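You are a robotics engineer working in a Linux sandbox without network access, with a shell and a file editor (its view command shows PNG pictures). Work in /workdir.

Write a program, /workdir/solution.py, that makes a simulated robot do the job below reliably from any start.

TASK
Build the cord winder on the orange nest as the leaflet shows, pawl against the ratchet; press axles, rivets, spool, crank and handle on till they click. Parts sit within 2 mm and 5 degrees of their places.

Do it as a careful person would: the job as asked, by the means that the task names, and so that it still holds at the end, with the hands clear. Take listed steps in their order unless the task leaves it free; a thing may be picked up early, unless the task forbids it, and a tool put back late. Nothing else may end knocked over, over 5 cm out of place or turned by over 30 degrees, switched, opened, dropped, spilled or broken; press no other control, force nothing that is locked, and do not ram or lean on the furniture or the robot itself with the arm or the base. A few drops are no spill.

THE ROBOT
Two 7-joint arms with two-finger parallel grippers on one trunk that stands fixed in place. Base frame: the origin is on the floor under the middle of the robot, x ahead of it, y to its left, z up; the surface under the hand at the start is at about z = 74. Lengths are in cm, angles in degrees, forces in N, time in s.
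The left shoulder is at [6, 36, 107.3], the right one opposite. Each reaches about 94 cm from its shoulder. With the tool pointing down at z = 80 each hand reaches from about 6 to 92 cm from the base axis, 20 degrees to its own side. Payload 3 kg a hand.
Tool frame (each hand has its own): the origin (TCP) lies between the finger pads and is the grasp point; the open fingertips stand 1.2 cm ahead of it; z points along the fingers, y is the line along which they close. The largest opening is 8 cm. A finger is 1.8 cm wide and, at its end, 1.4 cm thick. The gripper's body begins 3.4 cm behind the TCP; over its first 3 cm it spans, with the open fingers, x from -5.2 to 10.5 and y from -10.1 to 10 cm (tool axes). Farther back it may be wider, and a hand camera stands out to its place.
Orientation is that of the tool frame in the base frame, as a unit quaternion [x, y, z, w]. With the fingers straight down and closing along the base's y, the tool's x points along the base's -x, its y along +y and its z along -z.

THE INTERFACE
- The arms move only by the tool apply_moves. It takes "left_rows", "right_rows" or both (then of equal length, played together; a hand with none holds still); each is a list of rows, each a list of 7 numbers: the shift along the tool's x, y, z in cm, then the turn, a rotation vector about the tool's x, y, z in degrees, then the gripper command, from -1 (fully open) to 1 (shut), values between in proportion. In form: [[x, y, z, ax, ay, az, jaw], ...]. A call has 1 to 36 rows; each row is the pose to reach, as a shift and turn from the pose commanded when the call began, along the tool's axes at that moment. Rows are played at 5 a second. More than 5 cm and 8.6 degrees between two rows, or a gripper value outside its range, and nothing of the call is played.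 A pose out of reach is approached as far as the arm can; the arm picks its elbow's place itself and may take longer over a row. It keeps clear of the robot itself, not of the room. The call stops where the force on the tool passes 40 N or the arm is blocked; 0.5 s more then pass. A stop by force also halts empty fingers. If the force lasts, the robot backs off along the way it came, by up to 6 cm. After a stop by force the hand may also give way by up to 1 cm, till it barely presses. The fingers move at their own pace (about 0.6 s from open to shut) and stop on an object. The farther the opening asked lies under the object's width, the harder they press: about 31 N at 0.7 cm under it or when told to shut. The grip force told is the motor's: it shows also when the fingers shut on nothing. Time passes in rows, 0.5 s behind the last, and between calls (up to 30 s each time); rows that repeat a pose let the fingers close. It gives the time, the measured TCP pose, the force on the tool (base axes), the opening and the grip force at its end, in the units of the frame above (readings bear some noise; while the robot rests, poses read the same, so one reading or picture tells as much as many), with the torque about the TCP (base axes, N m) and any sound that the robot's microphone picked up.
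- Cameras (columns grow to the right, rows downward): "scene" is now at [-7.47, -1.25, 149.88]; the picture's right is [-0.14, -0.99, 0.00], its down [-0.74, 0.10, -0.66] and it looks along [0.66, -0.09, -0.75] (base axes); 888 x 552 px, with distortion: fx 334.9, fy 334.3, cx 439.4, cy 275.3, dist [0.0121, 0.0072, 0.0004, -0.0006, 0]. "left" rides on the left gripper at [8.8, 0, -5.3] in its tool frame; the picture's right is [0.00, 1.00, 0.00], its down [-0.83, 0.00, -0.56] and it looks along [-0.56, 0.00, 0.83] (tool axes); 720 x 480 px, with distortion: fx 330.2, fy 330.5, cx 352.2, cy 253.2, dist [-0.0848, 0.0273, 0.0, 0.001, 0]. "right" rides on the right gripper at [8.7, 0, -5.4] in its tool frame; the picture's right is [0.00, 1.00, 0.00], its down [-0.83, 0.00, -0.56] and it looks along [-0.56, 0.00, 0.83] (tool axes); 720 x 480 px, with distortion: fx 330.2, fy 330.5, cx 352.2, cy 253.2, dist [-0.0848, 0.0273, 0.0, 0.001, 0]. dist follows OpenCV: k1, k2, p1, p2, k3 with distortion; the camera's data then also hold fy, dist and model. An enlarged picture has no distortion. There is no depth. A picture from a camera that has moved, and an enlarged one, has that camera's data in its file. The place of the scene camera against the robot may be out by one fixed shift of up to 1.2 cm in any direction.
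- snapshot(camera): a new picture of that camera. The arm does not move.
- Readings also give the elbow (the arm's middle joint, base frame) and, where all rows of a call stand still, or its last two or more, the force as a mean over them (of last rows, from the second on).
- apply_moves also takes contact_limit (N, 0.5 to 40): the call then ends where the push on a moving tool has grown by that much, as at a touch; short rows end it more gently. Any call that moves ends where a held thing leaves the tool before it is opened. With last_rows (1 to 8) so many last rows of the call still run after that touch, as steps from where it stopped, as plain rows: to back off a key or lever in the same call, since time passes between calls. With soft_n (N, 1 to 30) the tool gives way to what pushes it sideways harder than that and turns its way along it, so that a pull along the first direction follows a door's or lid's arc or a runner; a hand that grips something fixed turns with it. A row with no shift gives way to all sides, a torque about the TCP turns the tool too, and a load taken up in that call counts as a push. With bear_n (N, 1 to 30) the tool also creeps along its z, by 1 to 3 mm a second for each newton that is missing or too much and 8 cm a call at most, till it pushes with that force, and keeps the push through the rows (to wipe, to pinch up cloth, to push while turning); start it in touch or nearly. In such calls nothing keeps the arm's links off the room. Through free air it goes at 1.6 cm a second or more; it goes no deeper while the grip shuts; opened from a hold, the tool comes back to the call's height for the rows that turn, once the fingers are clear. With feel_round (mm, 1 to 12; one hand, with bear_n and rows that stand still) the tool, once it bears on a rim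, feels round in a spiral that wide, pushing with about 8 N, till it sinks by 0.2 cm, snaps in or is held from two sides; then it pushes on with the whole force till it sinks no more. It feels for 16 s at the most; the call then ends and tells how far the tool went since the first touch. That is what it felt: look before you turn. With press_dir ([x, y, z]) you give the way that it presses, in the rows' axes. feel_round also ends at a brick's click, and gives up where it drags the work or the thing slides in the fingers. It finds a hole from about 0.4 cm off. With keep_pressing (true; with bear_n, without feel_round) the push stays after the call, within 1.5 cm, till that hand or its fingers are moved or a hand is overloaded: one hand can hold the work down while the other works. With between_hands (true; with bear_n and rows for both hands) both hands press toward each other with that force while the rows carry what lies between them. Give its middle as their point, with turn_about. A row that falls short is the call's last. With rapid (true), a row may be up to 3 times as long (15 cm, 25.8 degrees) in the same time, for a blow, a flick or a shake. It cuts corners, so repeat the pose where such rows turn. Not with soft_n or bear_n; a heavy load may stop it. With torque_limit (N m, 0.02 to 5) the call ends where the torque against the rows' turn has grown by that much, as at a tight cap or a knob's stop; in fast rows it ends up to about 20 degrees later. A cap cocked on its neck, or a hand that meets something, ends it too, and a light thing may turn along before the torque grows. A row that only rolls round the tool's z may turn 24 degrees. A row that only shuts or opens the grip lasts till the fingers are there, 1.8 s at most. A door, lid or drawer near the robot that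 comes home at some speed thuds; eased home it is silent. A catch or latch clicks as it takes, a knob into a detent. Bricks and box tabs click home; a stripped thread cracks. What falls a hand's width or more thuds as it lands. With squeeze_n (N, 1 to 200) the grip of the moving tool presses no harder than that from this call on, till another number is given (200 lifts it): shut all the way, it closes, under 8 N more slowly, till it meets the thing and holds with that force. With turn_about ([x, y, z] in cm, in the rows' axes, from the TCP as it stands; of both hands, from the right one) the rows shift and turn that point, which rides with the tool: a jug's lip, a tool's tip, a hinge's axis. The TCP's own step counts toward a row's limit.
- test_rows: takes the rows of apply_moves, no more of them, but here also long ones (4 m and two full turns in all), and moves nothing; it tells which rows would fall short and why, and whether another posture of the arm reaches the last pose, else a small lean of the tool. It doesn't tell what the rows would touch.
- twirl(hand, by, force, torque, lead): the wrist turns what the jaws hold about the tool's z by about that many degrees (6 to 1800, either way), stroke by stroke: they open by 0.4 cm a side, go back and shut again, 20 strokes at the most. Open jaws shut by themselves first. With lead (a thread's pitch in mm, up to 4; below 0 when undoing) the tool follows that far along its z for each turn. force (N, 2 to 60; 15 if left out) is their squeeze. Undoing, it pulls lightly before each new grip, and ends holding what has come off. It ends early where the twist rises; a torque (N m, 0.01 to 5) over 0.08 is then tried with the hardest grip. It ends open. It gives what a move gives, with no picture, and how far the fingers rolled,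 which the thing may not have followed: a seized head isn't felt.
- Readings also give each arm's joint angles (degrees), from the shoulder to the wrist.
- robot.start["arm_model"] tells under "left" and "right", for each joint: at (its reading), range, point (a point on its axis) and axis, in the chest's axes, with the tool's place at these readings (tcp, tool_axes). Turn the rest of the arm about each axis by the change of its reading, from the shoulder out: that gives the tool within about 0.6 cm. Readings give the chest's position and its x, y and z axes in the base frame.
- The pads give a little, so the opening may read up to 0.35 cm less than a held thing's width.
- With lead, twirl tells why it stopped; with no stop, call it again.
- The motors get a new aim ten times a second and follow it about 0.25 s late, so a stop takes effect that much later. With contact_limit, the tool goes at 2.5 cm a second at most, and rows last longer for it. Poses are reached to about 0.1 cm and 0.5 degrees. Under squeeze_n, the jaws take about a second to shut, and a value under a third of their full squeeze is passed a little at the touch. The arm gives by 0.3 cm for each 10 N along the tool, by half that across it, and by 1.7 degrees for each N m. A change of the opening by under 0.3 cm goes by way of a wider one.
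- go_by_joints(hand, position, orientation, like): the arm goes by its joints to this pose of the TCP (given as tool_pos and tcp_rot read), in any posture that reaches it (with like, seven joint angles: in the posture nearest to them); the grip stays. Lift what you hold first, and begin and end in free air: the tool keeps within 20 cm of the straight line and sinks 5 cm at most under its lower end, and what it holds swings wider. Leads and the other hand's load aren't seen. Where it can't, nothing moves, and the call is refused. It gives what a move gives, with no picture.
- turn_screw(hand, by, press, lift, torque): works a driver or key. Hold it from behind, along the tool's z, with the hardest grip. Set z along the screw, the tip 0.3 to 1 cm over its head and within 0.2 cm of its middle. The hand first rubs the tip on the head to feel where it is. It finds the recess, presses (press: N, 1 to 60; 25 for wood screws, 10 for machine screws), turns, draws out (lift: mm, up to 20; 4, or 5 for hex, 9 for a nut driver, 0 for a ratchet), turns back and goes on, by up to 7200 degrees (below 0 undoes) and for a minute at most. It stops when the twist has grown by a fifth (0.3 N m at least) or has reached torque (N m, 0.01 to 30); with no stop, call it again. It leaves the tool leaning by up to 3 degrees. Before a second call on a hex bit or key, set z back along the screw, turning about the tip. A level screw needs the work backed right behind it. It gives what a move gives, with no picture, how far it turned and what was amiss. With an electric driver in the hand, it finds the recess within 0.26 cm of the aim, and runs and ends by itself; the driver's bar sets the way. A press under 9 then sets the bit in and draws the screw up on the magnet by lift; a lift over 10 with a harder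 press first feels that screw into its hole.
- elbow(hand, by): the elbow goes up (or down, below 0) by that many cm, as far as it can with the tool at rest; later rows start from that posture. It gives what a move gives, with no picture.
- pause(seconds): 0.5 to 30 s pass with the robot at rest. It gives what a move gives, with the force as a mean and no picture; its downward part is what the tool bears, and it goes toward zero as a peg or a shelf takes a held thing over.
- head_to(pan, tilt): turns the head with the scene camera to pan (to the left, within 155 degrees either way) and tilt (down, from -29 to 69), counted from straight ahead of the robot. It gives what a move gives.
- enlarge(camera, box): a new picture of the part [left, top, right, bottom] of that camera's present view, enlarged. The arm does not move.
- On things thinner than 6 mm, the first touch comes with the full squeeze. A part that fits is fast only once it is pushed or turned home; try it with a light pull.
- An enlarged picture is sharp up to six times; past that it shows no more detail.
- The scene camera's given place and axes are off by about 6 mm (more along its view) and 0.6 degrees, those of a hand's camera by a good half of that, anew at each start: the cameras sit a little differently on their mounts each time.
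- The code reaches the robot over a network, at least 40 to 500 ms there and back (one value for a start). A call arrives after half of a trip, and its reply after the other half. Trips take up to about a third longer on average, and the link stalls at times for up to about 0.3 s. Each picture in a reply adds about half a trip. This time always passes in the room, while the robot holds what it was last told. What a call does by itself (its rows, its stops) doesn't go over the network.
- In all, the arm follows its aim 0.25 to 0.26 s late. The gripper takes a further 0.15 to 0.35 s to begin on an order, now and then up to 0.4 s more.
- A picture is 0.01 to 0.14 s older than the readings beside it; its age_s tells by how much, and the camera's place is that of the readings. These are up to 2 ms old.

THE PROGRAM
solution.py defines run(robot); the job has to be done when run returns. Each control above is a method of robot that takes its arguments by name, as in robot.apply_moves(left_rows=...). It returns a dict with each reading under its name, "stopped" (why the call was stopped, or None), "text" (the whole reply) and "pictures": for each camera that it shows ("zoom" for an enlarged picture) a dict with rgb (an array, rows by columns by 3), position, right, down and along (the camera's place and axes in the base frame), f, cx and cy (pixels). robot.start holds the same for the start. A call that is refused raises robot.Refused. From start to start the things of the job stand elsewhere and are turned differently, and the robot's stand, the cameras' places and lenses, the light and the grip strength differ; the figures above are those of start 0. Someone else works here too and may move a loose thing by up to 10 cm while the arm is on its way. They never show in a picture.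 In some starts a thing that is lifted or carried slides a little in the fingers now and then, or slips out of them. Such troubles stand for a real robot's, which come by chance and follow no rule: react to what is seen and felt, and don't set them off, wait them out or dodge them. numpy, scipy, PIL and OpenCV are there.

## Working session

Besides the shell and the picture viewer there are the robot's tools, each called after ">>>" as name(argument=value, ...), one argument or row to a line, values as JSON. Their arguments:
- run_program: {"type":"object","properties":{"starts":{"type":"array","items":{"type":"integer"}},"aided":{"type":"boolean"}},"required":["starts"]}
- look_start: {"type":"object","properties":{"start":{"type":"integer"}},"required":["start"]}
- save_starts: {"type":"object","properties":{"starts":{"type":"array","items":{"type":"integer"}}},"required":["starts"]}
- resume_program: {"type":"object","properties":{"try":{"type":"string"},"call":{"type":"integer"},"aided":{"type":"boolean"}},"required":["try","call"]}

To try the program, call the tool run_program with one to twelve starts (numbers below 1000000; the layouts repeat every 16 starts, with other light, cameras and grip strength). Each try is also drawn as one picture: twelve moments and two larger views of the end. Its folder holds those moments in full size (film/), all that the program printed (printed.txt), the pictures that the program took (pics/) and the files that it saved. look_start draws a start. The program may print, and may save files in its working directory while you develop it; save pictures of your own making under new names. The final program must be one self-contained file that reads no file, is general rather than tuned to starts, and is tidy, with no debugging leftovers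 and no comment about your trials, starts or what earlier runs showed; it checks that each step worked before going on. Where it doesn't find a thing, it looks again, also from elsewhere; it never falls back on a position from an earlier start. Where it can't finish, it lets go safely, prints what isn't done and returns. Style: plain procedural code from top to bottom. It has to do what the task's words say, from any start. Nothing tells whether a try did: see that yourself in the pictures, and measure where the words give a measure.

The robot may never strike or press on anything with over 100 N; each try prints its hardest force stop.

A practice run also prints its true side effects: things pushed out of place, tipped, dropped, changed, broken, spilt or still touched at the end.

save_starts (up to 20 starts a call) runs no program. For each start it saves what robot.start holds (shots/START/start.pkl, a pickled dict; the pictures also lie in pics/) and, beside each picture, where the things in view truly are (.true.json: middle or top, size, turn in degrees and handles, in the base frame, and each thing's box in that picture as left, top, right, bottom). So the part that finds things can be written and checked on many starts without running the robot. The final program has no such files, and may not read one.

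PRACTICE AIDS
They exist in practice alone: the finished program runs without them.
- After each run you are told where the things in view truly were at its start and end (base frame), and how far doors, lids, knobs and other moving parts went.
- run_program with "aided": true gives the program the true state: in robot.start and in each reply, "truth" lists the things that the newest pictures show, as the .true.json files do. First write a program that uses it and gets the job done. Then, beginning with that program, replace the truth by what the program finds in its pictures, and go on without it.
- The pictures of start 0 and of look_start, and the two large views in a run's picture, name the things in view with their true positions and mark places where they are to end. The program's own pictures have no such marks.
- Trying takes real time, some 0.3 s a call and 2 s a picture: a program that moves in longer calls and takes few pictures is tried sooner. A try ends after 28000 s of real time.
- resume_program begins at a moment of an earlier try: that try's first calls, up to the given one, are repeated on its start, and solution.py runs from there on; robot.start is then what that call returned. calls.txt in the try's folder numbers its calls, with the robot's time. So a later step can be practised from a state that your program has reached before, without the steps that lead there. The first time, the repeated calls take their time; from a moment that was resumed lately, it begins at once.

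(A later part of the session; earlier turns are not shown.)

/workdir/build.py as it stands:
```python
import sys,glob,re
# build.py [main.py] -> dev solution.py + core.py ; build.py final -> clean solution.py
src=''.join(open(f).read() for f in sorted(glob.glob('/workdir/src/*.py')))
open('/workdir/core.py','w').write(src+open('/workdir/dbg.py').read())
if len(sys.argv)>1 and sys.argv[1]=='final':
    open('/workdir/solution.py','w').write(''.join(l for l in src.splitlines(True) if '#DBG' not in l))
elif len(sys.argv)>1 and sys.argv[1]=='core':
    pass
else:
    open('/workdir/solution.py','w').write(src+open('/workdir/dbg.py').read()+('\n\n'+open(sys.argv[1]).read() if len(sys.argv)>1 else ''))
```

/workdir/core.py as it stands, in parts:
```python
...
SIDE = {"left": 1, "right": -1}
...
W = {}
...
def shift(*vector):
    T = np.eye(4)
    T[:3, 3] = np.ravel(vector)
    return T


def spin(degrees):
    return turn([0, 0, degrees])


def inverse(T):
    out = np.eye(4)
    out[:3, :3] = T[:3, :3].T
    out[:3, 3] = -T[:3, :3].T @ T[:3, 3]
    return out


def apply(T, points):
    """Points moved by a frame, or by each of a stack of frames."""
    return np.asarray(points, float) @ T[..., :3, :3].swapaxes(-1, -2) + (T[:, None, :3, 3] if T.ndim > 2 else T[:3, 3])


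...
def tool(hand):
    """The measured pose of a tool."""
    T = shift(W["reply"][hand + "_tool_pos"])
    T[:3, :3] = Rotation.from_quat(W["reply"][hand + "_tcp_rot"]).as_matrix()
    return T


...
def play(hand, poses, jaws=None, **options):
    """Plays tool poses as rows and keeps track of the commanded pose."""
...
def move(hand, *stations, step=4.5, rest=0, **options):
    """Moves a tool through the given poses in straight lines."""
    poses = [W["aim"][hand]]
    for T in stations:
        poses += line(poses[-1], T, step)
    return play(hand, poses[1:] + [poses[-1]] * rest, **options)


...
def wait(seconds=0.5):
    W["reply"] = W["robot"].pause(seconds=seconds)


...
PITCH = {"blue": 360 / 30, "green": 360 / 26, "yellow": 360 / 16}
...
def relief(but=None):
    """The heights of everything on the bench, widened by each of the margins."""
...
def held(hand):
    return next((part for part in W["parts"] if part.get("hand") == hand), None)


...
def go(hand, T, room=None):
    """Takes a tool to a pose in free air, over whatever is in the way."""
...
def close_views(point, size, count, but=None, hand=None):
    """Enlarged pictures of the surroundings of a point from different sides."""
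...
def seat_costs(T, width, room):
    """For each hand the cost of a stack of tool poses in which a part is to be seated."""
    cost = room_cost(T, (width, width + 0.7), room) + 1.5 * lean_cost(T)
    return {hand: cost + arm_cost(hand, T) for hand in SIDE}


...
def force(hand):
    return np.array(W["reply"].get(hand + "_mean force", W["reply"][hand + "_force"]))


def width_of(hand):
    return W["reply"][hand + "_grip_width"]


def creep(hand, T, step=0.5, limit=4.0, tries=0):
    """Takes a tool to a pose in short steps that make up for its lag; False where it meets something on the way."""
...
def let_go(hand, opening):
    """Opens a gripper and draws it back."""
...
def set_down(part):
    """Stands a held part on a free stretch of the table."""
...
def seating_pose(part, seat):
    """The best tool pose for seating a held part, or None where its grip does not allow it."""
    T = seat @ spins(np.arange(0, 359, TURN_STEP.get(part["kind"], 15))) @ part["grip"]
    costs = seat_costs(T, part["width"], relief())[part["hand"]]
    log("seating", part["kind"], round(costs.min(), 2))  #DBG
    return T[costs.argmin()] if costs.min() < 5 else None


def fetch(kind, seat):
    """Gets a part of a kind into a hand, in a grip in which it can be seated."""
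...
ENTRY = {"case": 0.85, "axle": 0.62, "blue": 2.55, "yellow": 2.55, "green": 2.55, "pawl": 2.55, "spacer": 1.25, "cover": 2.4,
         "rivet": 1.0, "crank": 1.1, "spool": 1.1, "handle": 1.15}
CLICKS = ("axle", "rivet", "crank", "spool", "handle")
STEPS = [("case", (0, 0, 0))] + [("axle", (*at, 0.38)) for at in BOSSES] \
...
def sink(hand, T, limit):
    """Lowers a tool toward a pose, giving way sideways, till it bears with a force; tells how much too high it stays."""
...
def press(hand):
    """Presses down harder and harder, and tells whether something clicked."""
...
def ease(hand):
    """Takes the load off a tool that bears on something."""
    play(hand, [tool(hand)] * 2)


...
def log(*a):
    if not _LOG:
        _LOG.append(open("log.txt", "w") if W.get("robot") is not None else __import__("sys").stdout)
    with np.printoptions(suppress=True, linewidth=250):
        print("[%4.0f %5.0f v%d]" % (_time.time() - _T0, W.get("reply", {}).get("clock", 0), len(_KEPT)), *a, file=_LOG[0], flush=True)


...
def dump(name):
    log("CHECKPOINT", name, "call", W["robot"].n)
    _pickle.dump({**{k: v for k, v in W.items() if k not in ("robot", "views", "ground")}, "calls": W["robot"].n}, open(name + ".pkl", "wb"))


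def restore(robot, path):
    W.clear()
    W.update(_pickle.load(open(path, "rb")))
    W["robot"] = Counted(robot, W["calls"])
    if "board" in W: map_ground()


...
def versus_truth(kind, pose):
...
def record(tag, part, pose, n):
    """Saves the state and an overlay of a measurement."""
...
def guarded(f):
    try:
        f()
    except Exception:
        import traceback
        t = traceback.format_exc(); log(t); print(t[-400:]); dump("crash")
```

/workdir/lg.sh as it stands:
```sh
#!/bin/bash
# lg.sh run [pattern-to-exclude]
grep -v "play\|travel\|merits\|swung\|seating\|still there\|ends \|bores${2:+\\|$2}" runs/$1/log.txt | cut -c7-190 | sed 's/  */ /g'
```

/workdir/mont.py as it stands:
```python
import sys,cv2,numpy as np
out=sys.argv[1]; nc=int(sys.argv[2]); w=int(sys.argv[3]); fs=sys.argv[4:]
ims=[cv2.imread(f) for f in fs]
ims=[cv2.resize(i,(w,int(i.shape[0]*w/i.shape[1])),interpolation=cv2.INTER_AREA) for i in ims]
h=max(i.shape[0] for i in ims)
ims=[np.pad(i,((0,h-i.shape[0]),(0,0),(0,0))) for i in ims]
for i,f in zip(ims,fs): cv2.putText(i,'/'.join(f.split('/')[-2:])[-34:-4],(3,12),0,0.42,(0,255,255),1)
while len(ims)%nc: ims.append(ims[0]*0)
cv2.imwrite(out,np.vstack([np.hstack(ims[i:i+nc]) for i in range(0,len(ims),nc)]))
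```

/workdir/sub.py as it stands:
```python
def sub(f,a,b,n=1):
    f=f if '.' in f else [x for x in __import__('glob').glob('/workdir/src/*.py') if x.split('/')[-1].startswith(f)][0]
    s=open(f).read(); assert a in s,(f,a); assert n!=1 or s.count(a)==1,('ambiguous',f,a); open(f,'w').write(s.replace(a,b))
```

```bash
cd /workdir && awk '/CHECKPOINT s2/,/CHECKPOINT s3/' runs/023_start19/log.txt | grep -v merits | cut -c7-200 | sed 's/  */ /g' | sed -n '18,80p'; ls runs/023_start19 | head -80
```

```text
 680 v84] play left 1 {'contact_limit': 4.0} [38.64 18.25 76.3 ] miss [-0.01 0.04 0.04] F [0.1, -0.3, -0.3] w 1.99 
 681 v84] play left 2 {} [38.63 18.24 76.32] miss [-0.02 0.03 0.06] F [0.1, -1.1, 0.6] w 0.49 
 683 v84] play left 6 {} [38.67 18.2 80.32] miss [ 0.02 -0.01 0.06] F [-0.2, 0.3, -0.3] w 0.54 
 685 v84] travel left [42.15 9.89 80.39] miss [-0.05 -0.01 0.07] [ 36 16 0 147 1 16 -54] w 0.54 
 688 v84] travel right [42.21 -2.56 91.48] miss [ 0.01 -0.01 -0.01] [ 33 2 9 145 53 23 -96] w 8.02 
 689 v86] swung [ 0. 0. 1.8 1.8 11.1 63.1 45.3] [1.15 1.15 1.16 1.16 1.15 1.14 1.13] [0.92 0.92 0.79 0.79 0.89 0.76 0.79]
 689 v86] IN HAND axle score 0.86 moved(tool) [ 0.09 -0. -0.019] [0. 0. 0.] TRUTH d [ 0.02 0.08 -0.05] tilt 0.3/1 yaw -15.0/-20.0
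 693 v86] travel right [ 43.96 -38.02 103.93] miss [-0.04 -0.02 -0.05] [ -3 -27 0 151 0 56 -2] w 8.02 
 693 v86] seating axle 0.06
 693 v86] seating axle 0.06
 695 v86] play left 1 {} [42.31 9.88 84.36] miss [ 0.11 -0.02 0.04] F [-0.3, -0.1, 0.3] w 0.54 
 697 v86] travel left [58.97 -5.42 84.29] miss [-0.01 -0.01 -0.03] [ 36 38 1 98 -1 43 -65] w 0.54 
 698 v86] travel left [59.01 -5.41 80.57] miss [0.03 0. 0.08] [ 38 42 0 97 0 40 -67] w 0.54 
 699 v86] play left 1 {'contact_limit': 4.0} [58.99 -5.42 80.22] miss [-0.01 -0.01 0.11] F [0.0, 0.1, -0.9] w 0.54 
 700 v86] play left 1 {'contact_limit': 4.0} [58.96 -5.43 79.65] miss [-0.04 -0.02 0.04] F [0.1, 1.4, -0.5] w 0.54 
 701 v86] play left 1 {'contact_limit': 4.0} [59. -5.41 79.18] miss [-0.01 -0.01 0.02] F [0.1, 0.6, 0.7] w 0.54 
 702 v86] play left 1 {'contact_limit': 4.0} [58.99 -5.43 78.73] miss [-0.01 -0.03 0.02] F [0.2, -0.4, 0.5] w 0.54 
 702 v86] sink 0.86 [ 0.01 -0.02] [ 0.2 -0.4 0.5] 
 703 v86] play left 3 {} [59.09 -5.33 78.54] miss [0.09 0.07 0.03] F [0.1, 0.4, 0.1] w 0.03 
 703 v86] sink 0.67 [0.11 0.08] [-0.04 -0.21 0.11] 
 704 v86] play left 3 {} [59.09 -5.33 78.54] miss [0.09 0.07 0.23] F [0.0, 0.0, -0.2] w 0.03 stopped in row 1 (left hand): the held thing left the tool; the commanded pose is now the measured o
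 706 v86] play left 8 {'bear_n': 16, 'press_dir': [-0.002805778863799649, 0.000364230922404805, 0.9999959974623912]} [59.25 -5.34 77.45] miss [ 0.16 -0.01 -1.09] F [-2.6, 4.8, 16.7] w 0.03 
 706 v86] press 16 [59.25 -5.34 77.45] [-2.43 3.72 11.68] 
 708 v86] play left 8 {'bear_n': 23, 'press_dir': [-0.0007284574712919712, -0.005611524037095295, 0.9999839899456857]} [59.26 -5.35 77.44] miss [ 0.01 -0.01 -0.01] F [-6.9, 7.8, 23.5] w 0.03 
 708 v86] press 23 [59.26 -5.35 77.44] [-5.62 7.31 22.6 ] 
 711 v86] play left 8 {'bear_n': 30, 'press_dir': [-0.0023134412739136477, -0.006832256495796881, 0.9999739837919022]} [59.27 -5.35 77.44] miss [0.01 0. 0. ] F [-8.1, 9.8, 29.5] w 0.03 
 711 v86] press 30 [59.27 -5.35 77.44] [-8.61 9.44 29.59] 
 711 v86] CLICK False -0.43
 712 v86] play left 2 {} [59.27 -5.35 77.44] miss [0. 0. 0.] F [-9.6, 10.7, 30.2] w 0.03 
 712 v86] GAP axle 0.67 -0.43 [-8.64 9.62 30.11]
 714 v86] play left 2 {} [59.35 -5.34 77.48] miss [0.08 0.01 0.04] F [0.8, -0.4, 0.5] w 1.29 
 716 v86] play left 8 {} [59.16 -5.28 79.37] miss [-0.16 0.06 -1.61] F [-0.2, 0.5, 0.2] w 1.29 
 718 v86] play left 1 {} [59.19 -5.24 81.34] miss [ 0.03 0.04 -0.03] F [0.4, -0.4, -0.8] w 1.29 
 720 v86] travel left [61.42 -3.38 92.57] miss [0.01 0.02 0.02] [ 35 31 0 95 0 52 -129] w 1.29 
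 722 v86] play left 2 {} [61.42 -3.39 92.55] miss [0.01 0.01 0. ] F [0.0, -0.1, -0.9] w 8.01 
 728 v87] travel left [50.79 0.71 87.87] miss [-0.05 0.05 0.06] [ 41 17 -3 132 -4 16 12] w 8.01 
 732 v88] travel left [ 52.32 -10.65 87.82] miss [-0.01 0.06 0.01] [ 51 33 -4 101 -16 48 104] w 8.01 
 733 v89] placed TRUTH d [-0.1 2.75 0.93] tilt 0.4/96 yaw -29.8/169.0
 733 v89] CHECKPOINT s3 call 471
calls.txt
cleared.pkl
crash.pkl
film
film.png
log.txt
o038_near_green.jpg
o038_near_green.pkl
o041_hand_green.jpg
o041_hand_green.pkl
o044_near_spacer.jpg
o044_near_spacer.pkl
o047_hand_spacer.jpg
o047_hand_spacer.pkl
o050_near_case.jpg
o050_near_case.pkl
o053_hand_case.jpg
o053_hand_case.pkl
o056_near_case.jpg
o056_near_case.pkl
o059_hand_case.jpg
o059_hand_case.pkl
o062_seat_case.pkl
o065_near_axle.jpg
o065_near_axle.pkl
o068_hand_axle.jpg
o068_hand_axle.pkl
o071_seat_axle.pkl
o074_near_axle.jpg
o074_near_axle.pkl
o077_hand_axle.jpg
o077_hand_axle.pkl
o080_seat_axle.pkl
o083_near_axle.jpg
o083_near_axle.pkl
o086_hand_axle.jpg
o086_hand_axle.pkl
o089_seat_axle.pkl
o092_near_axle.jpg
o092_near_axle.pkl
o095_hand_axle.jpg
o095_hand_axle.pkl
o098_seat_axle.pkl
o101_near_blue.jpg
o101_near_blue.pkl
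o104_hand_blue.jpg
o104_hand_blue.pkl
o107_seat_blue.pkl
o110_near_yellow.jpg
o110_near_yellow.pkl
o113_hand_yellow.jpg
o113_hand_yellow.pkl
o116_seat_yellow.pkl
o119_near_pawl.jpg
o119_near_pawl.pkl
o122_hand_pawl.jpg
o122_hand_pawl.pkl
o125_seat_pawl.pkl
o128_near_green.jpg
o128_near_green.pkl
o131_hand_green.jpg
o131_hand_green.pkl
o134_seat_green.pkl
o137_near_spacer.jpg
o137_near_spacer.pkl
o140_hand_spacer.jpg
o140_hand_spacer.pkl
o143_near_spacer.jpg
o143_near_spacer.pkl
o146_hand_spacer.jpg
o146_hand_spacer.pkl
o149_near_spacer.jpg
o149_near_spacer.pkl
o152_hand_spacer.jpg
o152_hand_spacer.pkl
o155_near_spacer.jpg
o155_near_spacer.pkl
o158_hand_spacer.jpg
o158_hand_spacer.pkl
o161_near_spacer.jpg
```

```bash
cd /workdir && grep CHECKPOINT runs/023_start19/log.txt runs/023_start2/log.txt; ls runs/023_start2/pics | wc -l; ls runs/023_start2/pics | sed 's/[0-9]*_//' | sort | uniq -c; du -sh runs; df -h . | tail -1; nproc; free -g | head -2; tail -5 runs/023_start2/calls.txt
```

```text
runs/023_start19/log.txt:[ 218   303 v47] CHECKPOINT cleared call 191
runs/023_start19/log.txt:[ 354   473 v62] CHECKPOINT s0 call 299
runs/023_start19/log.txt:[ 432   568 v71] CHECKPOINT s1 call 360
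runs/023_start19/log.txt:[ 493   648 v80] CHECKPOINT s2 call 416
runs/023_start19/log.txt:[ 561   733 v89] CHECKPOINT s3 call 471
runs/023_start19/log.txt:[ 631   821 v98] CHECKPOINT s4 call 529
runs/023_start19/log.txt:[ 728   930 v107] CHECKPOINT s5 call 598
runs/023_start19/log.txt:[ 801  1032 v116] CHECKPOINT s6 call 665
runs/023_start19/log.txt:[ 896  1147 v125] CHECKPOINT s7 call 742
runs/023_start19/log.txt:[ 959  1239 v134] CHECKPOINT s8 call 802
runs/023_start19/log.txt:[1400  1844 v194] CHECKPOINT crash call 1205
runs/023_start2/log.txt:[ 167   228 v41] CHECKPOINT cleared call 148
runs/023_start2/log.txt:[ 277   381 v56] CHECKPOINT s0 call 259
runs/023_start2/log.txt:[ 341   460 v65] CHECKPOINT s1 call 316
runs/023_start2/log.txt:[ 408   541 v74] CHECKPOINT s2 call 372
runs/023_start2/log.txt:[ 471   622 v83] CHECKPOINT s3 call 428
runs/023_start2/log.txt:[ 529   705 v92] CHECKPOINT s4 call 487
runs/023_start2/log.txt:[ 616   812 v101] CHECKPOINT s5 call 560
runs/023_start2/log.txt:[ 702   915 v110] CHECKPOINT s6 call 631
runs/023_start2/log.txt:[ 782  1020 v119] CHECKPOINT s7 call 705
runs/023_start2/log.txt:[ 809  1068 v123] CHECKPOINT crash call 735
252
      1 left.json
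      1 left.png
      1 right.json
      1 right.png
      1 scene.json
      1 scene.png
    123 zoom.json
    123 zoom.png
1.1G	runs
/dev/vda        252G  2.6G   79G   4% /
2
               total        used        free      shared  buff/cache   available
Mem:               3           0           3           0           0           3
731 1061.2 s apply_moves
732 1063.2 s apply_moves
733 1065.0 s apply_moves
734 1066.5 s go_by_joints
735 1067.7 s go_by_joints
```

View /workdir/runs/023_start2/film.png

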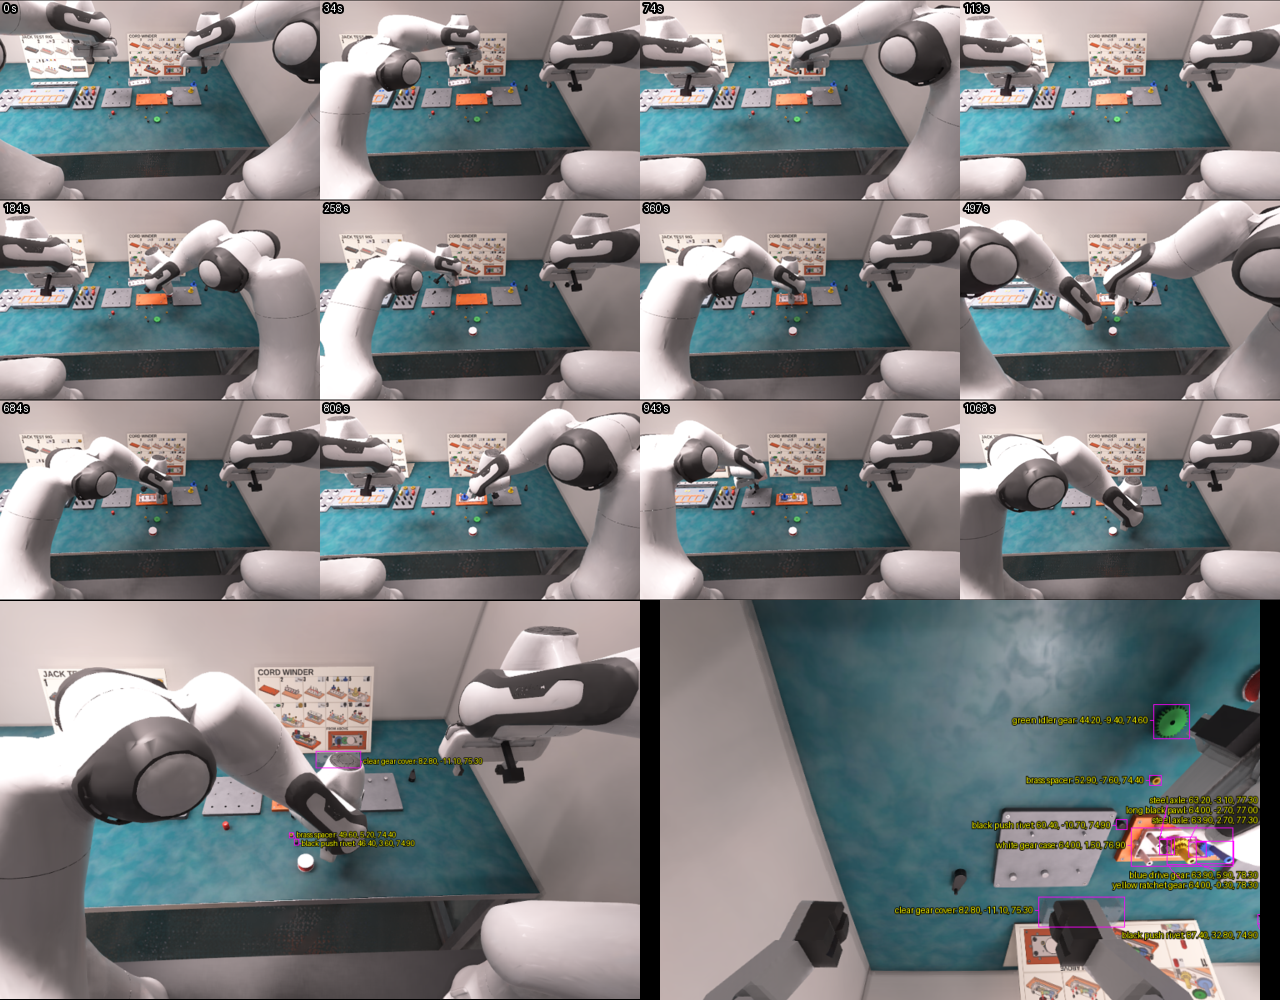

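```bash
cd /workdir && grep -v merits runs/023_start2/log.txt | tail -32 | cut -c7-260 | sed 's/  */ /g' | head -18; grep -h "left the tool" runs/*/log.txt | cut -c1-220; grep -h "IN HAND" runs/0{19,20,21,22}*/log.txt runs/023_start2/log.txt | cut -c7-150
```

```text
 1063 v123] play left 2 {} [47.62 -1.55 75.47] miss [-0.04 -0.03 -0.03] F [-0.3, -0.8, -0.4] w 4.09 
 1065 v123] play left 6 {} [47.64 -1.56 79.52] miss [-0.02 -0.04 0.02] F [-0.4, -0.2, -0.7] w 4.09 
 1066 v123] travel left [43.69 -8.46 79.45] miss [-0.01 -0.05 -0.02] [ 48 31 1 119 -1 28 -64] w 3.42 
 1068 v123] travel right [ 44.05 -38. 103.95] miss [ -7.11 -13.6 10.16] [ -3 -27 0 151 0 56 -3] w 7.96 stopped (left hand): the held thing left the tool; the commanded pose is now the measured one 
 1068 v123] Traceback (most recent call last):
 "solution.py", line 1906, in guarded
)
^
 "solution.py", line 1947, in main
t(kind, at)
~^^^^^^^^^^
 "solution.py", line 1914, in put
rt = fetch(kind, seat)
 "solution.py", line 1747, in fetch
 not pick(part, plan) or not examine(part):
 ~~~~~~~^^^^^^
 "solution.py", line 1649, in examine
ews = show(part)
[ 533   704 v86] play left 3 {} [59.09 -5.33 78.54] miss [0.09 0.07 0.23] F [0.0, 0.0, -0.2] w 0.03 stopped in row 1 (left hand): the held thing left the tool; the commanded pose is now the measured one 
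[ 809  1068 v123] travel right [ 44.05 -38.   103.95] miss [ -7.11 -13.6   10.16] [ -3 -27   0 151   0  56  -3] w 7.96 stopped (left hand): the held thing left the tool; the commanded pose is now the measured one 
  227 v6] IN HAND case score 0.94 moved(tool) [ 0.082  0.019 -0.024] [ 1.2  1.2 -0.2] TRUTH d [ 0.03  0.04 -0.03] tilt 1.2/0 yaw -174.7/-175.0
  312 v12] IN HAND blue score 0.75 moved(tool) [0.03  0.03  0.009] [ 0.2 -1.3 -0. ] TRUTH d [-0.08 -0.05 -0.  ] tilt 1.3/0 yaw 24.8/-23.0
  394 v18] IN HAND spacer score 0.76 moved(tool) [-0.105  0.152  0.121] [-2.6 72.9 10.8] TRUTH d [-0.03 -0.16 -0.24] tilt 72.7/0 yaw -90.0/177.0
  603 v25] IN HAND case score 0.97 moved(tool) [-0.176  0.005 -0.136] [-0.8  0.1  0. ] TRUTH d [ 0.03 -0.12  0.14] tilt 15.1/15 yaw -90.4/-90.0
  714 v34] IN HAND axle score 0.52 moved(tool) [-0.485 -0.     0.157] [ -0.  -60.1  -0. ] TRUTH d [ 0.04 -0.27  0.95] tilt 60.3/0 yaw -15.8/165.
  780 v40] IN HAND axle score 0.71 moved(tool) [-0.051 -0.     0.025] [-0.  0. -0.] TRUTH d [ 0.04  0.08 -0.11] tilt 0.2/0 yaw 14.9/-148.0
  212 v41] IN HAND spool score 0.81 moved(tool) [ 0.11   0.033 -0.059] [ 0.9 -2.1 -0.8] 
  273 v47] IN HAND case score 0.95 moved(tool) [-0.052  0.025  0.087] [ 0.  -0.  -0.1] TRUTH d [-0.01 -0.04 -0.04] tilt 0.1/0 yaw -120.0/-120.0
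  336 v53] IN HAND case score 0.84 moved(tool) [-0.011 -0.014  0.651] [ 0.  -0.  -0.4] TRUTH d [-0.01 -0.03  0.04] tilt 0.1/0 yaw -114.5/-115.0
  418 v62] IN HAND axle score 0.89 moved(tool) [-0.036  0.     0.055] [-0.   3.5 -0. ] TRUTH d [-0.03 -0.06 -0.04] tilt 3.4/0 yaw -14.7/-15.0
  497 v71] IN HAND axle score 0.81 moved(tool) [ 0.007 -0.    -0.011] [0.  1.1 0. ] TRUTH d [ 0.05 -0.02  0.  ] tilt 1.0/0 yaw -44.6/65.0
  579 v80] IN HAND axle score 0.87 moved(tool) [-0.016 -0.    -0.006] [0.  2.5 0. ] TRUTH d [-0.02 -0.03  0.01] tilt 2.3/0 yaw -29.9/-23.0
  659 v89] IN HAND axle score 0.88 moved(tool) [-0.009 -0.     0.019] [0. 0. 0.] TRUTH d [-0.02 -0.04 -0.05] tilt 0.4/0 yaw -30.2/-118.0
  758 v98] IN HAND blue score 0.79 moved(tool) [ 0.157 -0.106 -0.01 ] [ 0.1 -1.3  0.6] TRUTH d [ 0.09 -0.15  0.05] tilt 1.1/0 yaw 74.2/75.0
  859 v107] IN HAND yellow score 0.86 moved(tool) [ 0.109 -0.     0.04 ] [-0.   0.   0.7] TRUTH d [ 0.01 -0.1  -0.03] tilt 0.1/0 yaw 104.6/-75.0
  960 v116] IN HAND pawl score 0.93 moved(tool) [-0.001  0.032  0.028] [ 0.  -0.   1.8] TRUTH d [ 0.04  0.04 -0.02] tilt 0.1/1 yaw -91.7/-92.0
```

```bash
cd /workdir
python3 - <<'EOF'
from sub import sub
sub('70','''    play(hand, [tool(hand)] * 2)
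''','''    for _ in range(5):
        if np.linalg.norm(force(hand)) < 2.5:
            break
        play(hand, [shift(force(hand) * [0.012, 0.012, 0.035]) @ W["aim"][hand]] * 4)
    W["aim"][hand] = tool(hand)
''')
sub('70','''    costs = seat_costs(T, part["width"], relief())[part["hand"]]''','''    costs = seat_costs(shift(0, 0, 0.15) @ T, part["width"], relief())[part["hand"]]''')
EOF
cat > m.py <<'EOF'
def put(kind, at):
    seat = (W["case"] if kind != "case" else W["nest"]) @ shift(at)
    part = fetch(kind, seat)
    hand, T = part["hand"], seating_pose(part, seat)
    e = ENTRY[kind]
    go(hand, shift(0, 0, e + 2) @ T)
    creep(hand, shift(0, 0, e + 0.25) @ T, tries=3)
    gap = sink(hand, T, 4)
    if kind == "green":
        for k in range(6):
            if gap < 0.2: break
            log("GREEN blocked", gap)
            play(hand, [shift(0, 0, gap + 0.15) @ T] * 2)
            T = seat @ spin(PITCH["green"] if gap < 0.75 else PITCH["green"] / 3) @ inverse(seat) @ T
            move(hand, shift(0, 0, gap + 0.15) @ T)
            gap = sink(hand, T, 4)
    if kind in CLICKS:
        log("CLICK", press(hand), round(tool(hand)[2, 3] - T[2, 3], 2))
    ease(hand)
    log("GAP", kind, round(gap, 2), round(tool(hand)[2, 3] - T[2, 3], 2), force(hand))
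    let_go(hand, part["width"] + 0.7)
    part["seated"] = True
    views = close_views(apply(W["nest"], [at[0] / 3, 0, 2]), 7.5, 3, part, hand)
    log("placed", versus_truth(kind, part["pose"])); record("seat", part, seat, len(views))

def main():
    for k, (kind, at) in enumerate(STEPS):
        if k < 8: continue
        for attempt in range(3):
            try:
                put(kind, at)
                break
            except Trouble as t:
                log("TROUBLE", t)
                wait()
                for hand in SIDE:
                    p = held(hand)
                    if p and width_of(hand) < 0.15:
                        del p["hand"]; p["pose"] = None
                    elif p:
                        set_down(p)
        dump("s%d" % k)

def run(robot):
    restore(robot, "/workdir/runs/023_start2/s7.pkl")
    guarded(main)
EOF
python3 build.py m.py
```

```text
(no output)
```

>>> resume_program(
  try="023_start2",
  call=705,
  aided=true,
)

```text
start 2: the program ran to its end; ended at 2216 s after 749 calls; force stops 0; side effects: none; picture: runs/024_start2/film.png
truly, at the start (base frame, cm): white gear case middle [81.6, 10.4, 75.7], turned -80.0 degrees; clear gear cover middle [82.8, -11.1, 75.3], turned -91.0 degrees; blue drive gear middle [77.5, -28.4, 75.8], turned 3.0 degrees; green idler gear middle [47.6, -1.5, 74.6], turned 2.0 degrees; yellow ratchet gear middle [69.7, -24.9, 77.0], turned -119.0 degrees; long black pawl middle [69.9, 26.7, 75.9], turned 27.0 degrees; brass spacer middle [49.6, 5.2, 74.4], turned 135.0 degrees; brass spacer middle [52.9, -7.6, 74.4], turned 3.0 degrees; steel axle middle [50.0, 26.2, 75.7], turned 10.0 degrees; steel axle middle [57.4, 1.4, 75.7], turned -7.0 degrees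; steel axle middle [56.1, 10.5, 75.7], turned 115.0 degrees; steel axle middle [79.9, 25.8, 75.7], turned -81.0 degrees; black push rivet middle [60.4, -10.7, 74.9], turned 154.0 degrees; black push rivet middle [56.4, 4.7, 74.9], turned 4.0 degrees; black push rivet middle [87.4, 32.8, 74.9], turned -176.0 degrees; black push rivet middle [46.4, 3.6, 74.9], turned 83.0 degrees
truly, at the end (base frame, cm): white gear case middle [64.1, 1.5, 76.9], turned -91.0 degrees; clear gear cover middle [82.8, -11.1, 75.3], turned -91.0 degrees; blue drive gear middle [64.0, 5.8, 78.3], turned 78.0 degrees; green idler gear middle [64.1, 2.7, 77.0], turned 26.0 degrees; yellow ratchet gear middle [64.1, -0.4, 78.3], turned -96.0 degrees; long black pawl middle [64.0, -2.7, 77.0], turned -91.0 degrees; brass spacer middle [64.1, 2.7, 78.1], turned 171.0 degrees; brass spacer middle [63.2, -3.1, 78.1], turned 9.0 degrees; steel axle middle [64.1, -0.3, 77.3], turned 7.0 degrees; steel axle middle [64.1, 5.8, 77.3], turned -17.0 degrees; steel axle middle [64.1, 2.7, 77.3], turned 95.0 degrees; steel axle middle [63.2, -3.1, 77.3], turned -109.0 degrees; black push rivet middle [65.8, -5.5, 78.5], turned 130.0 degrees; black push rivet middle [66.1, 8.4, 78.5], turned -74.0 degrees; black push rivet middle [62.0, -5.5, 78.5], turned -161.0 degrees; black push rivet middle [62.3, 8.5, 78.5], turned 120.0 degrees
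```

```bash
cd /workdir; ./lg.sh 024_start2 "sink" | cut -c1-170
```

```text
 1044 v3] LOCATE green 0.75 [47.54 -1.6 74. ] 0 TRUTH d [-0.06 -0.1 0.06] tilt 0.0/0 yaw 2.0/2.0
 1044 v3] PICK green left cost 1.25 w 4.18 lean 0 tip [-0. -0. 0.3]
 1072 v6] IN HAND green score 0.79 moved(tool) [ 0.195 0. -0.08 ] [ 0. 0. -0.5] TRUTH d [0.1 0.07 0.03] tilt 0.4/2 yaw -24.4/-25.0
 1101 v6] GREEN blocked 0.44112580836879545
 1105 v6] GREEN blocked 0.3811258083687932
 1115 v6] GAP green -0.06 -0.06 [0.48 0.45 0.61]
 1136 v9] placed TRUTH d [-0.05 0.13 0.07] tilt 0.1/1 yaw 20.7/20.0
 1136 v9] CHECKPOINT s8 call 782
 1149 v12] LOCATE spacer 0.78 [49.61 5.14 74.03] 0 TRUTH d [ 0.01 -0.06 0.03] tilt 0.0/0 yaw 13.1/135.0
 1149 v12] PICK spacer left cost 1.99 w 1.2 lean 0 tip [-0. -0. 0.15]
 1172 v15] IN HAND spacer score 0.94 moved(tool) [-0.019 0. -0.045] [0. 0. 0.] TRUTH d [ 0.01 -0.03 0.05] tilt 0.2/0 yaw 29.8/151.0
 1200 v15] GAP spacer -0.06 -0.06 [0.14 0.15 0.29]
 1222 v18] placed TRUTH d [ 0.02 -0.05 -0.01] tilt 0.2/0 yaw 45.2/166.0
 1222 v18] CHECKPOINT s9 call 845
 1244 v21] LOCATE spacer 0.73 [52.87 -7.59 74.03] 0 TRUTH d [-0.03 0.01 0.03] tilt 0.0/0 yaw -10.0/3.0
 1244 v21] PICK spacer right cost 1.99 w 1.2 lean 0 tip [0. 0. 0.15]
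 1267 v24] IN HAND spacer score 0.86 moved(tool) [ 0.056 -0. -0.075] [0. 0. 0.] TRUTH d [-0.01 -0.08 0.01] tilt 0.3/0 yaw -0.1/13.0
 1295 v24] GAP spacer -0.05 -0.04 [ 0.07 -0.64 0.64]
 1316 v27] placed TRUTH d [ 0.03 -0.09 0.02] tilt 0.2/1 yaw -0.1/12.0
 1316 v27] CHECKPOINT s10 call 909
 1328 v30] LOCATE cover 0.74 [ 82.77 -11.1 74.03] 0 TRUTH d [-0.03 0. 0.08] tilt 0.0/0 yaw -91.6/-91.0
 1328 v30] TROUBLE the cover cannot be taken up where it lies
 1370 v33] LOCATE cover 0.74 [ 82.78 -11.1 74.03] 0 TRUTH d [-0.02 -0. 0.08] tilt 0.0/0 yaw -91.6/-91.0
 1370 v33] TROUBLE the cover cannot be taken up where it lies
 1411 v36] LOCATE cover 0.76 [ 82.77 -11.11 74.03] 0 TRUTH d [-0.03 -0.01 0.08] tilt 0.0/0 yaw -91.6/-91.0
 1411 v36] TROUBLE the cover cannot be taken up where it lies
 1442 v36] CHECKPOINT s11 call 939
 1462 v39] LOCATE rivet 0.89 [56.37 4.68 74.03] 0 TRUTH d [-0.03 -0.02 0.08] tilt 0.0/0 yaw 0.5/4.0
 1462 v39] PICK rivet left cost 0.98 w 1.28 lean 0 tip [ 0. -0. 0.95]
 1490 v42] IN HAND rivet score 0.96 moved(tool) [-0.034 -0. -0.079] [0. 0. 0.] TRUTH d [-0.01 -0.07 -0.03] tilt 0.4/2 yaw -74.5/-72.0
 1512 v42] press 16 [65.99 8.47 79.5 ] [-1.54 1.6 10.61] snap
 1512 v42] CLICK True -0.48
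 1516 v42] GAP rivet 0.52 -0.46 [0.68 0.68 0.5 ]
 1534 v45] placed TRUTH d [-0.01 -0.04 -0.08] tilt 0.1/1 yaw -74.8/-73.0
 1534 v45] CHECKPOINT s12 call 1000
 1557 v48] LOCATE rivet 0.68 [ 60.44 -10.72 74.03] 0 TRUTH d [ 0.04 -0.02 0.08] tilt 0.0/0 yaw -3.7/154.0
 1557 v48] PICK rivet right cost 1.89 w 1.28 lean 0 tip [0. 0. 1.15]
 1580 v51] IN HAND rivet score 0.95 moved(tool) [ 0.119 -0. 0.022] [0. 0. 0.] TRUTH d [-0.01 -0.12 0.05] tilt 0.4/0 yaw -0.3/160.0
 1600 v51] press 16 [66. -5.39 79.97] [-2.17 -1.7 11.2 ] snap
 1600 v51] CLICK True -0.37
 1606 v51] GAP rivet 0.53 -0.35 [ 0.15 -0.09 0.51]
 1624 v54] placed TRUTH d [0.01 0. 0.03] tilt 0.1/1 yaw -30.1/132.0
 1624 v54] CHECKPOINT s13 call 1059
 1645 v57] LOCATE rivet 0.92 [46.41 3.61 74.03] 0 TRUTH d [0.01 0.01 0.08] tilt 0.0/0 yaw -0.5/83.0
 1645 v57] PICK rivet left cost 0.95 w 1.28 lean 0 tip [-0. -0. 0.95]
 1669 v60] IN HAND rivet score 0.96 moved(tool) [ 0.009 0. -0.037] [0. 0. 0.] TRUTH d [-0.01 0.02 0.03] tilt 0.4/1 yaw -0.0/79.0
 1686 v60] press 16 [62.12 8.49 79.65] [-1.47 1.64 10.19] snap
 1686 v60] CLICK True -0.33
 1691 v60] GAP rivet 0.7 -0.3 [-0.3 0.35 0.51]
 1708 v63] placed TRUTH d [0.04 0.02 0.08] tilt 0.1/1 yaw 45.2/121.0
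 1708 v63] CHECKPOINT s14 call 1117
 1722 v66] LOCATE rivet 0.91 [87.38 32.8 74.03] 0 TRUTH d [-0.02 0. 0.08] tilt 0.0/0 yaw 5.0/-176.0
 1722 v66] PICK rivet left cost 3.8 w 1.28 lean 45 tip [ 0.18 -0. 0.92]
 1757 v69] IN HAND rivet score 0.93 moved(tool) [ 0.086 -0. -0.053] [0. 0. 0.] TRUTH d [ 0.02 0.03 -0.03] tilt 45.0/45 yaw 90.2/-92.0
 1778 v69] press 16 [61.43 -5.9 79.14] [-0.73 0.92 10.06] snap
 1778 v69] CLICK True -0.42
 1782 v69] GAP rivet 0.61 -0.42 [ 1.35 -0.58 0.53]
 1803 v72] placed TRUTH d [-0.09 -0.06 -0.05] tilt 0.3/1 yaw 29.8/-160.0
 1803 v72] CHECKPOINT s15 call 1180
 1825 v75] LOCATE crank 0.69 [ 72.2 -36.07 74.03] 0 
 1825 v75] PICK crank right cost 1.28 w 2.16 lean 0 tip [-0. -0. 0.25]
 1857 v78] IN HAND crank score 0.95 moved(tool) [-0.005 0.024 -0.034] [-0. 0. -0.9] 
 1865 v78] TROUBLE the arm was stopped on its way
 1932 v94] FOUND spool 0.99 handle 0.91 cover 0.88 crank 0.89
 1963 v97] LOCATE crank 0.76 [49.8 0.48 74.46] 24 
 1963 v97] PICK crank left cost 1.43 w 2.16 lean 9 tip [-0. -0.23 0.23]
 1990 v100] IN HAND crank score 0.96 moved(tool) [ 0.112 -0.007 -0.057] [-1.3 3.8 -0.5] 
 2011 v100] CLICK True 0.08
 2014 v100] GAP crank 0.08 0.09 [ 0.02 -0.2 0.72]
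 2033 v103] placed 
 2033 v103] CHECKPOINT s16 call 1328
 2047 v106] LOCATE spool 0.8 [39.54 0.99 74.03] 0 
 2047 v106] PICK spool right cost 0.45 w 4.4 lean 0 tip [0. 0. 0.35]
 2074 v109] IN HAND spool score 0.87 moved(tool) [0.176 0.1 0.009] [ 1.5 3.4 -1.3] 
 2095 v109] CLICK True 0.03
 2099 v109] GAP spool 0.03 0.12 [-0.06 -0.57 -1.44]
 2119 v112] placed 
 2119 v112] CHECKPOINT s17 call 1386
 2140 v115] LOCATE handle 0.8 [53.18 24.71 74.03] 0 
 2140 v115] PICK handle left cost 0.59 w 1.8 lean 0 tip [ 0. -0. 0.35]
 2167 v118] IN HAND handle score 0.91 moved(tool) [0.05 0. 0.078] [ 0. -13.9 -0. ] 
 2192 v118] press 16 [60.8 5.38 81.69] [-6.79 -1.23 13.52] snap
 2192 v118] CLICK True -0.49
 2198 v118] GAP handle -0.19 -0.35 [ 0.18 -2.29 0.72]
 2215 v121] placed 
 2215 v121] CHECKPOINT s18 call 1454
```

```bash
cd /workdir && grep CHECKPOINT runs/024_start2/log.txt; awk '/CHECKPOINT s15/,0' runs/024_start2/log.txt | grep "sink\|press \|swung" | cut -c7-170| sed 's/  */ /g'; awk '/CHECKPOINT s8/{exit} {print}' runs/024_start2/log.txt | grep "sink\|GREEN" | cut -c7-170| sed 's/  */ /g'
```

```text
[ 937  1136 v9] CHECKPOINT s8 call 782
[1021  1222 v18] CHECKPOINT s9 call 845
[1115  1316 v27] CHECKPOINT s10 call 909
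[1279  1442 v36] CHECKPOINT s11 call 939
[1385  1534 v45] CHECKPOINT s12 call 1000
[1491  1624 v54] CHECKPOINT s13 call 1059
[1587  1708 v63] CHECKPOINT s14 call 1117
[1701  1803 v72] CHECKPOINT s15 call 1180
[1897  2033 v103] CHECKPOINT s16 call 1328
[1993  2119 v112] CHECKPOINT s17 call 1386
[2113  2215 v121] CHECKPOINT s18 call 1454
 1857 v78] swung [ 0. 0. 2.2 2.2 2.7 4.3 50.4] [9.75 9.75 9.75 9.75 9.88 9.76 8.68] [0.99 0.99 0.98 0.98 0.99 0.92 0.67]
 1990 v100] swung [ 0. 0. 4. 4. 4. 1.5 33.6] [10.16 10.16 10.4 10.4 10.4 10.12 9.57] [0.83 0.83 0.99 0.99 0.99 0.82 0.78]
 2002 v100] sink 1.30 [ 0.01 -0.01] [-0.7 0.4 0.4] 
 2004 v100] sink 1.14 [-0. -0.02] [ 0.29 -0.03 -0.06] 
 2005 v100] sink 0.95 [-0. 0.] [-0.16 0.04 -0.27] 
 2006 v100] sink 0.73 [-0.01 -0.01] [-0.12 0.13 0.13] 
 2007 v100] sink 0.52 [ 0.01 -0.01] [-0.08 0.27 -0.31] 
 2008 v100] sink 0.32 [-0.01 -0.01] [-0.01 0.28 -0.15] 
 2010 v100] sink 0.15 [-0. -0.01] [-0.43 0.23 1.76] 
 2011 v100] sink 0.08 [-0. -0.02] [-0.73 0.19 3.1 ] snap
 2074 v109] swung [ 0. 0. 3.8 3.8 3.7 3.7 68.3] [21.92 21.92 22.18 22.18 22.18 22.18 20.15] [0.72 0.72 0.82 0.82 0.8 0.82 0.44]
 2086 v109] sink 1.33 [ 0.01 -0.04] [ 1.1 -0.9 -0.2] 
 2088 v109] sink 1.18 [ 0. -0.05] [-0.06 0.01 -0.49] 
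 2089 v109] sink 0.91 [-0.01 -0.05] [-0.35 0.44 0.09] 
 2090 v109] sink 0.80 [-0.01 -0.04] [-0.03 -0.21 -0.29] 
 2091 v109] sink 0.55 [ 0.01 -0.04] [-0.16 -0.16 -0.12] 
 2093 v109] sink 0.34 [ 0.02 -0.03] [-0.06 0.35 -0.13] 
 2094 v109] sink 0.23 [ 0. -0.05] [-0.73 -0.29 1.44] 
 2095 v109] sink 0.03 [-0.06 -0.13] [-1.91 -1.93 2.99] snap
 2167 v118] swung [ 0. 0. 13.9 13.9 14. 14. 19.3] [6.58 6.58 6.73 6.73 6.73 6.73 6.69] [0.75 0.75 0.91 0.91 0.91 0.91 0.86]
 2178 v118] sink 1.44 [-0.01 0.02] [-0.7 -0.1 -0.5] 
 2180 v118] sink 1.23 [-0. 0.02] [ 0.02 -0.21 -0.29] 
 2181 v118] sink 1.02 [-0.01 -0.01] [-0.32 -0.2 0.09] 
 2182 v118] sink 0.82 [0.01 0.02] [-0.32 -0.2 0.11] 
 2183 v118] sink 0.62 [-0. -0.] [-0.18 0.28 -0.34] 
 2185 v118] sink 0.39 [ 0.01 -0. ] [-0.04 0.07 -0.09] 
 2186 v118] sink 0.24 [-0. -0.01] [-0.14 0.09 0.64] 
 2187 v118] sink 0.08 [ 0.01 -0.03] [-0.69 0.01 1.55] 
 2188 v118] sink -0.06 [-0.04 -0.03] [-1.11 0.32 2.51] 
 2190 v118] sink -0.19 [-0.11 -0.11] [-2.56 -0.18 4.9 ] 
 2192 v118] press 16 [60.8 5.38 81.69] [-6.79 -1.23 13.52] snap
 1085 v6] sink 2.78 [0.01 0. ] [ 0.5 -1. 0.7] 
 1086 v6] sink 2.59 [-0.02 0.01] [-0.04 0. -0.15] 
 1087 v6] sink 2.43 [0.01 0. ] [0.43 0.11 1.37] 
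 1088 v6] sink 2.29 [0.01 0.04] [0.52 0.75 1.62] 
 1090 v6] sink 2.00 [-0. 0.03] [0.3 0.25 0.09] 
 1091 v6] sink 1.81 [ 0.01 -0.03] [0.39 1.96 0.44] 
 1092 v6] sink 1.58 [-0.02 -0.02] [-0.01 0.95 -0.06] 
 1093 v6] sink 1.40 [-0.01 -0.01] [ 0.07 0.58 -0.2 ] 
 1094 v6] sink 1.27 [-0.01 0. ] [ 0.25 0.36 -0.02] 
 1096 v6] sink 1.00 [-0.01 0.03] [0.13 0.54 0.19] 
 1097 v6] sink 0.82 [-0.01 0.04] [-0.07 0.32 -0.05] 
 1098 v6] sink 0.60 [0.01 0.04] [ 0.2 0.11 -0.43] 
 1100 v6] sink 0.52 [-0. 0.04] [-0.56 0.44 1.82] 
 1101 v6] sink 0.44 [0.04 0.06] [-1.23 1.78 4.77] 
 1101 v6] GREEN blocked 0.44112580836879545
 1103 v6] sink 0.55 [-0.01 0.05] [ 0.4 0.5 -2.3] 
 1104 v6] sink 0.49 [0.02 0.08] [0.45 1.31 1.19] 
 1105 v6] sink 0.38 [0.04 0.08] [-1.36 2.17 5.72] 
 1105 v6] GREEN blocked 0.3811258083687932
 1107 v6] sink 0.44 [0.05 0.11] [ 0.5 0. -0.6] 
 1109 v6] sink 0.39 [0.03 0.09] [-0.37 0.3 1.14] 
 1110 v6] sink 0.34 [0.05 0.09] [-1.13 2.57 3.93] 
 1111 v6] sink -0.06 [-0. 0.11] [0.53 0.78 1.16] 
 1112 v6] sink -0.06 [-0. 0.11] [-0.94 1.36 4.22] 
```

View /workdir/runs/024_start2/o118_hand_handle.jpg

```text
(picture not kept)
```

```bash
cd /workdir && python3 mont.py pics/a.png 2 720 $(ls runs/024_start2/pics/*zoom.png | sort -t/ -k4 -n | tail -3) $(ls runs/024_start2/pics/*zoom.png | sort -t/ -k4 -n | tail -97 | head -1); ls runs/024_start2/pics | head -5
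```

```text
1001_zoom.json
1001_zoom.png
1008_zoom.json
1008_zoom.png
1011_zoom.json
```

View /workdir/pics/a.png

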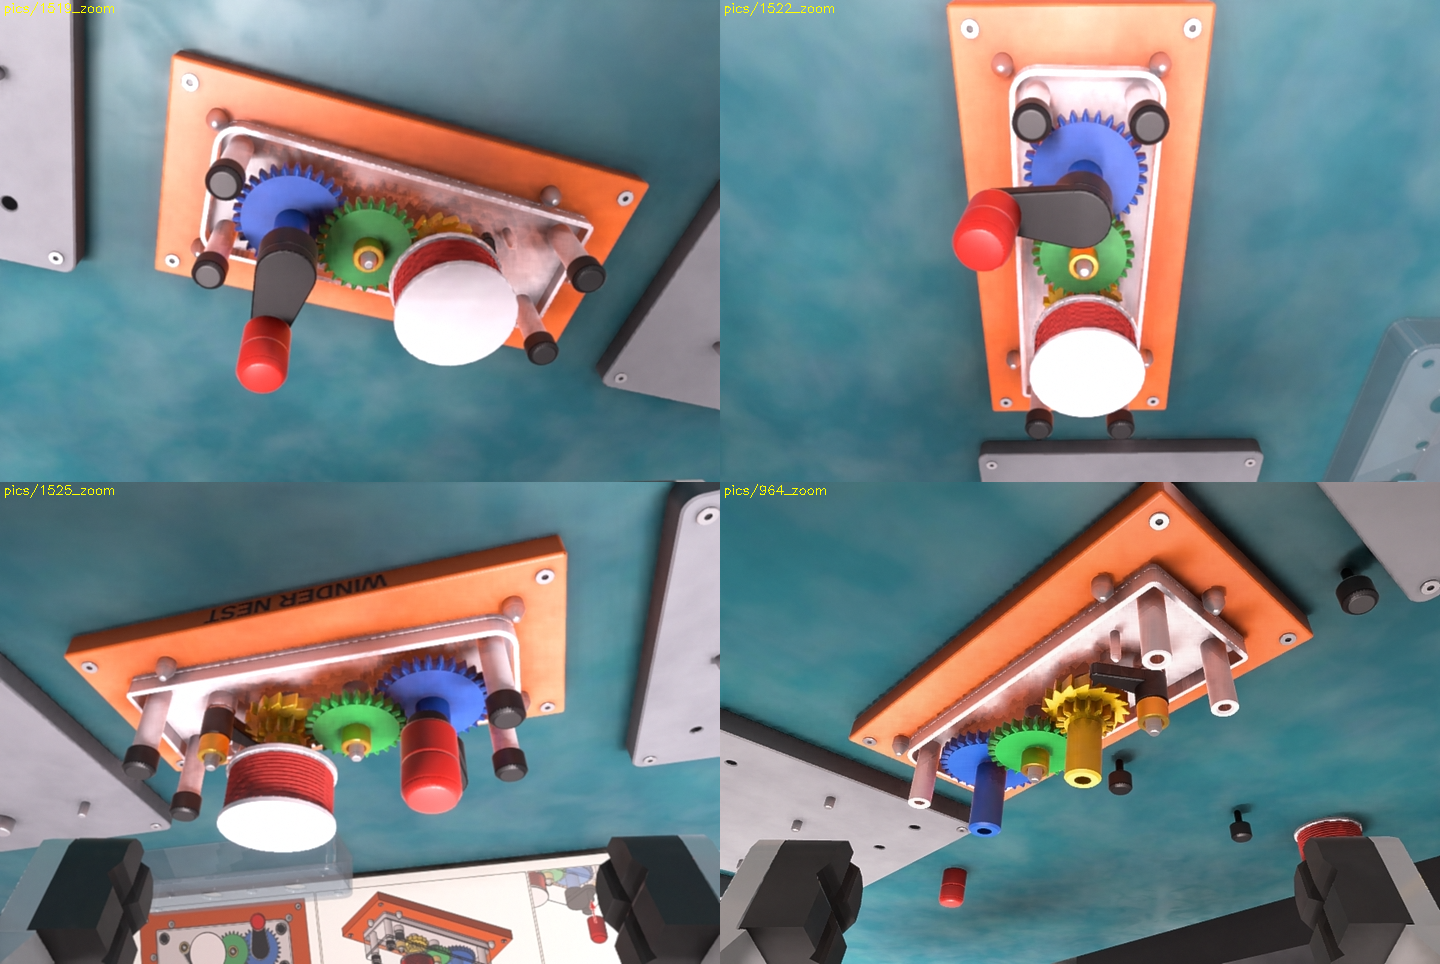

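```bash
cd /workdir && for d in runs/011_* runs/012_* runs/016_* runs/018_* runs/023_*; do echo $d $(stat -c %y $d/views.pkl 2>/dev/null | cut -c12-19) $(stat -c %y $d/film.png 2>/dev/null| cut -c12-19) $(tail -1 $d/calls.txt) $(tail -1 $d/log.txt $d/printed.txt 2>/dev/null | grep -o "^\[ *[0-9]* *[0-9]*" | tail -1); done; ps aux --sort=-%mem | head -5 | cut -c1-150
```

```text
runs/011_start0 19:40:44 00:00:00 94 117.9 s go_by_joints
runs/011_start1 19:41:11 00:00:00 95 127.8 s go_by_joints
runs/011_start2 19:40:45 00:00:00 95 125.1 s go_by_joints
runs/011_start3 19:40:59 00:00:00 94 148.8 s go_by_joints
runs/011_start4 19:40:21 00:00:00 41 62.2 s go_by_joints
runs/011_start5 19:41:19 00:00:00 91 145.7 s go_by_joints
runs/011_start6 19:40:42 00:00:00 91 117.4 s go_by_joints
runs/011_start7 19:41:11 00:00:00 94 121.2 s go_by_joints
runs/012_start10 19:45:33 00:00:00 95 162.8 s go_by_joints
runs/012_start11 19:45:26 00:00:00 91 119.1 s go_by_joints
runs/012_start12 19:45:21 00:00:00 95 169.1 s go_by_joints
runs/012_start13 19:45:49 00:00:00 88 147.4 s go_by_joints
runs/012_start14 19:45:25 00:00:00 95 158.4 s go_by_joints
runs/012_start15 19:44:58 00:00:00 95 127.0 s go_by_joints
runs/012_start4 19:46:13 00:00:00 91 147.8 s go_by_joints
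runs/012_start8 19:45:36 00:00:00 94 129.3 s go_by_joints
runs/012_start9 19:45:40 00:00:00 91 124.8 s go_by_joints
runs/016_start20 20:54:31 00:00:00 283 504.4 s go_by_joints
runs/016_start24 20:54:37 00:00:00 284 515.4 s go_by_joints
runs/018_start16 21:18:33 00:00:00 285 499.9 s go_by_joints
runs/018_start19 21:18:25 00:00:00 284 456.5 s go_by_joints
runs/023_start19 22:29:48 00:00:00 1205 1843.5 s apply_moves
runs/023_start2 22:19:59 00:00:00 735 1067.7 s go_by_joints
USER       PID %CPU %MEM    VSZ   RSS TTY      STAT START   TIME COMMAND
root         1  0.2  0.2  62408 11716 ?        S<Ll 19:04   0:35 /process_api --firecracker-init --addr 0.0.0.0:2024 --max-ws-buffer-size 32768 --bloc
agent    11308  0.0  0.1   7112  4204 ?        R    23:41   0:00 ps aux --sort=-%mem
agent      439  0.0  0.0   5940  3420 ?        Ss   19:04   0:00 bash /dev/fd/3
```

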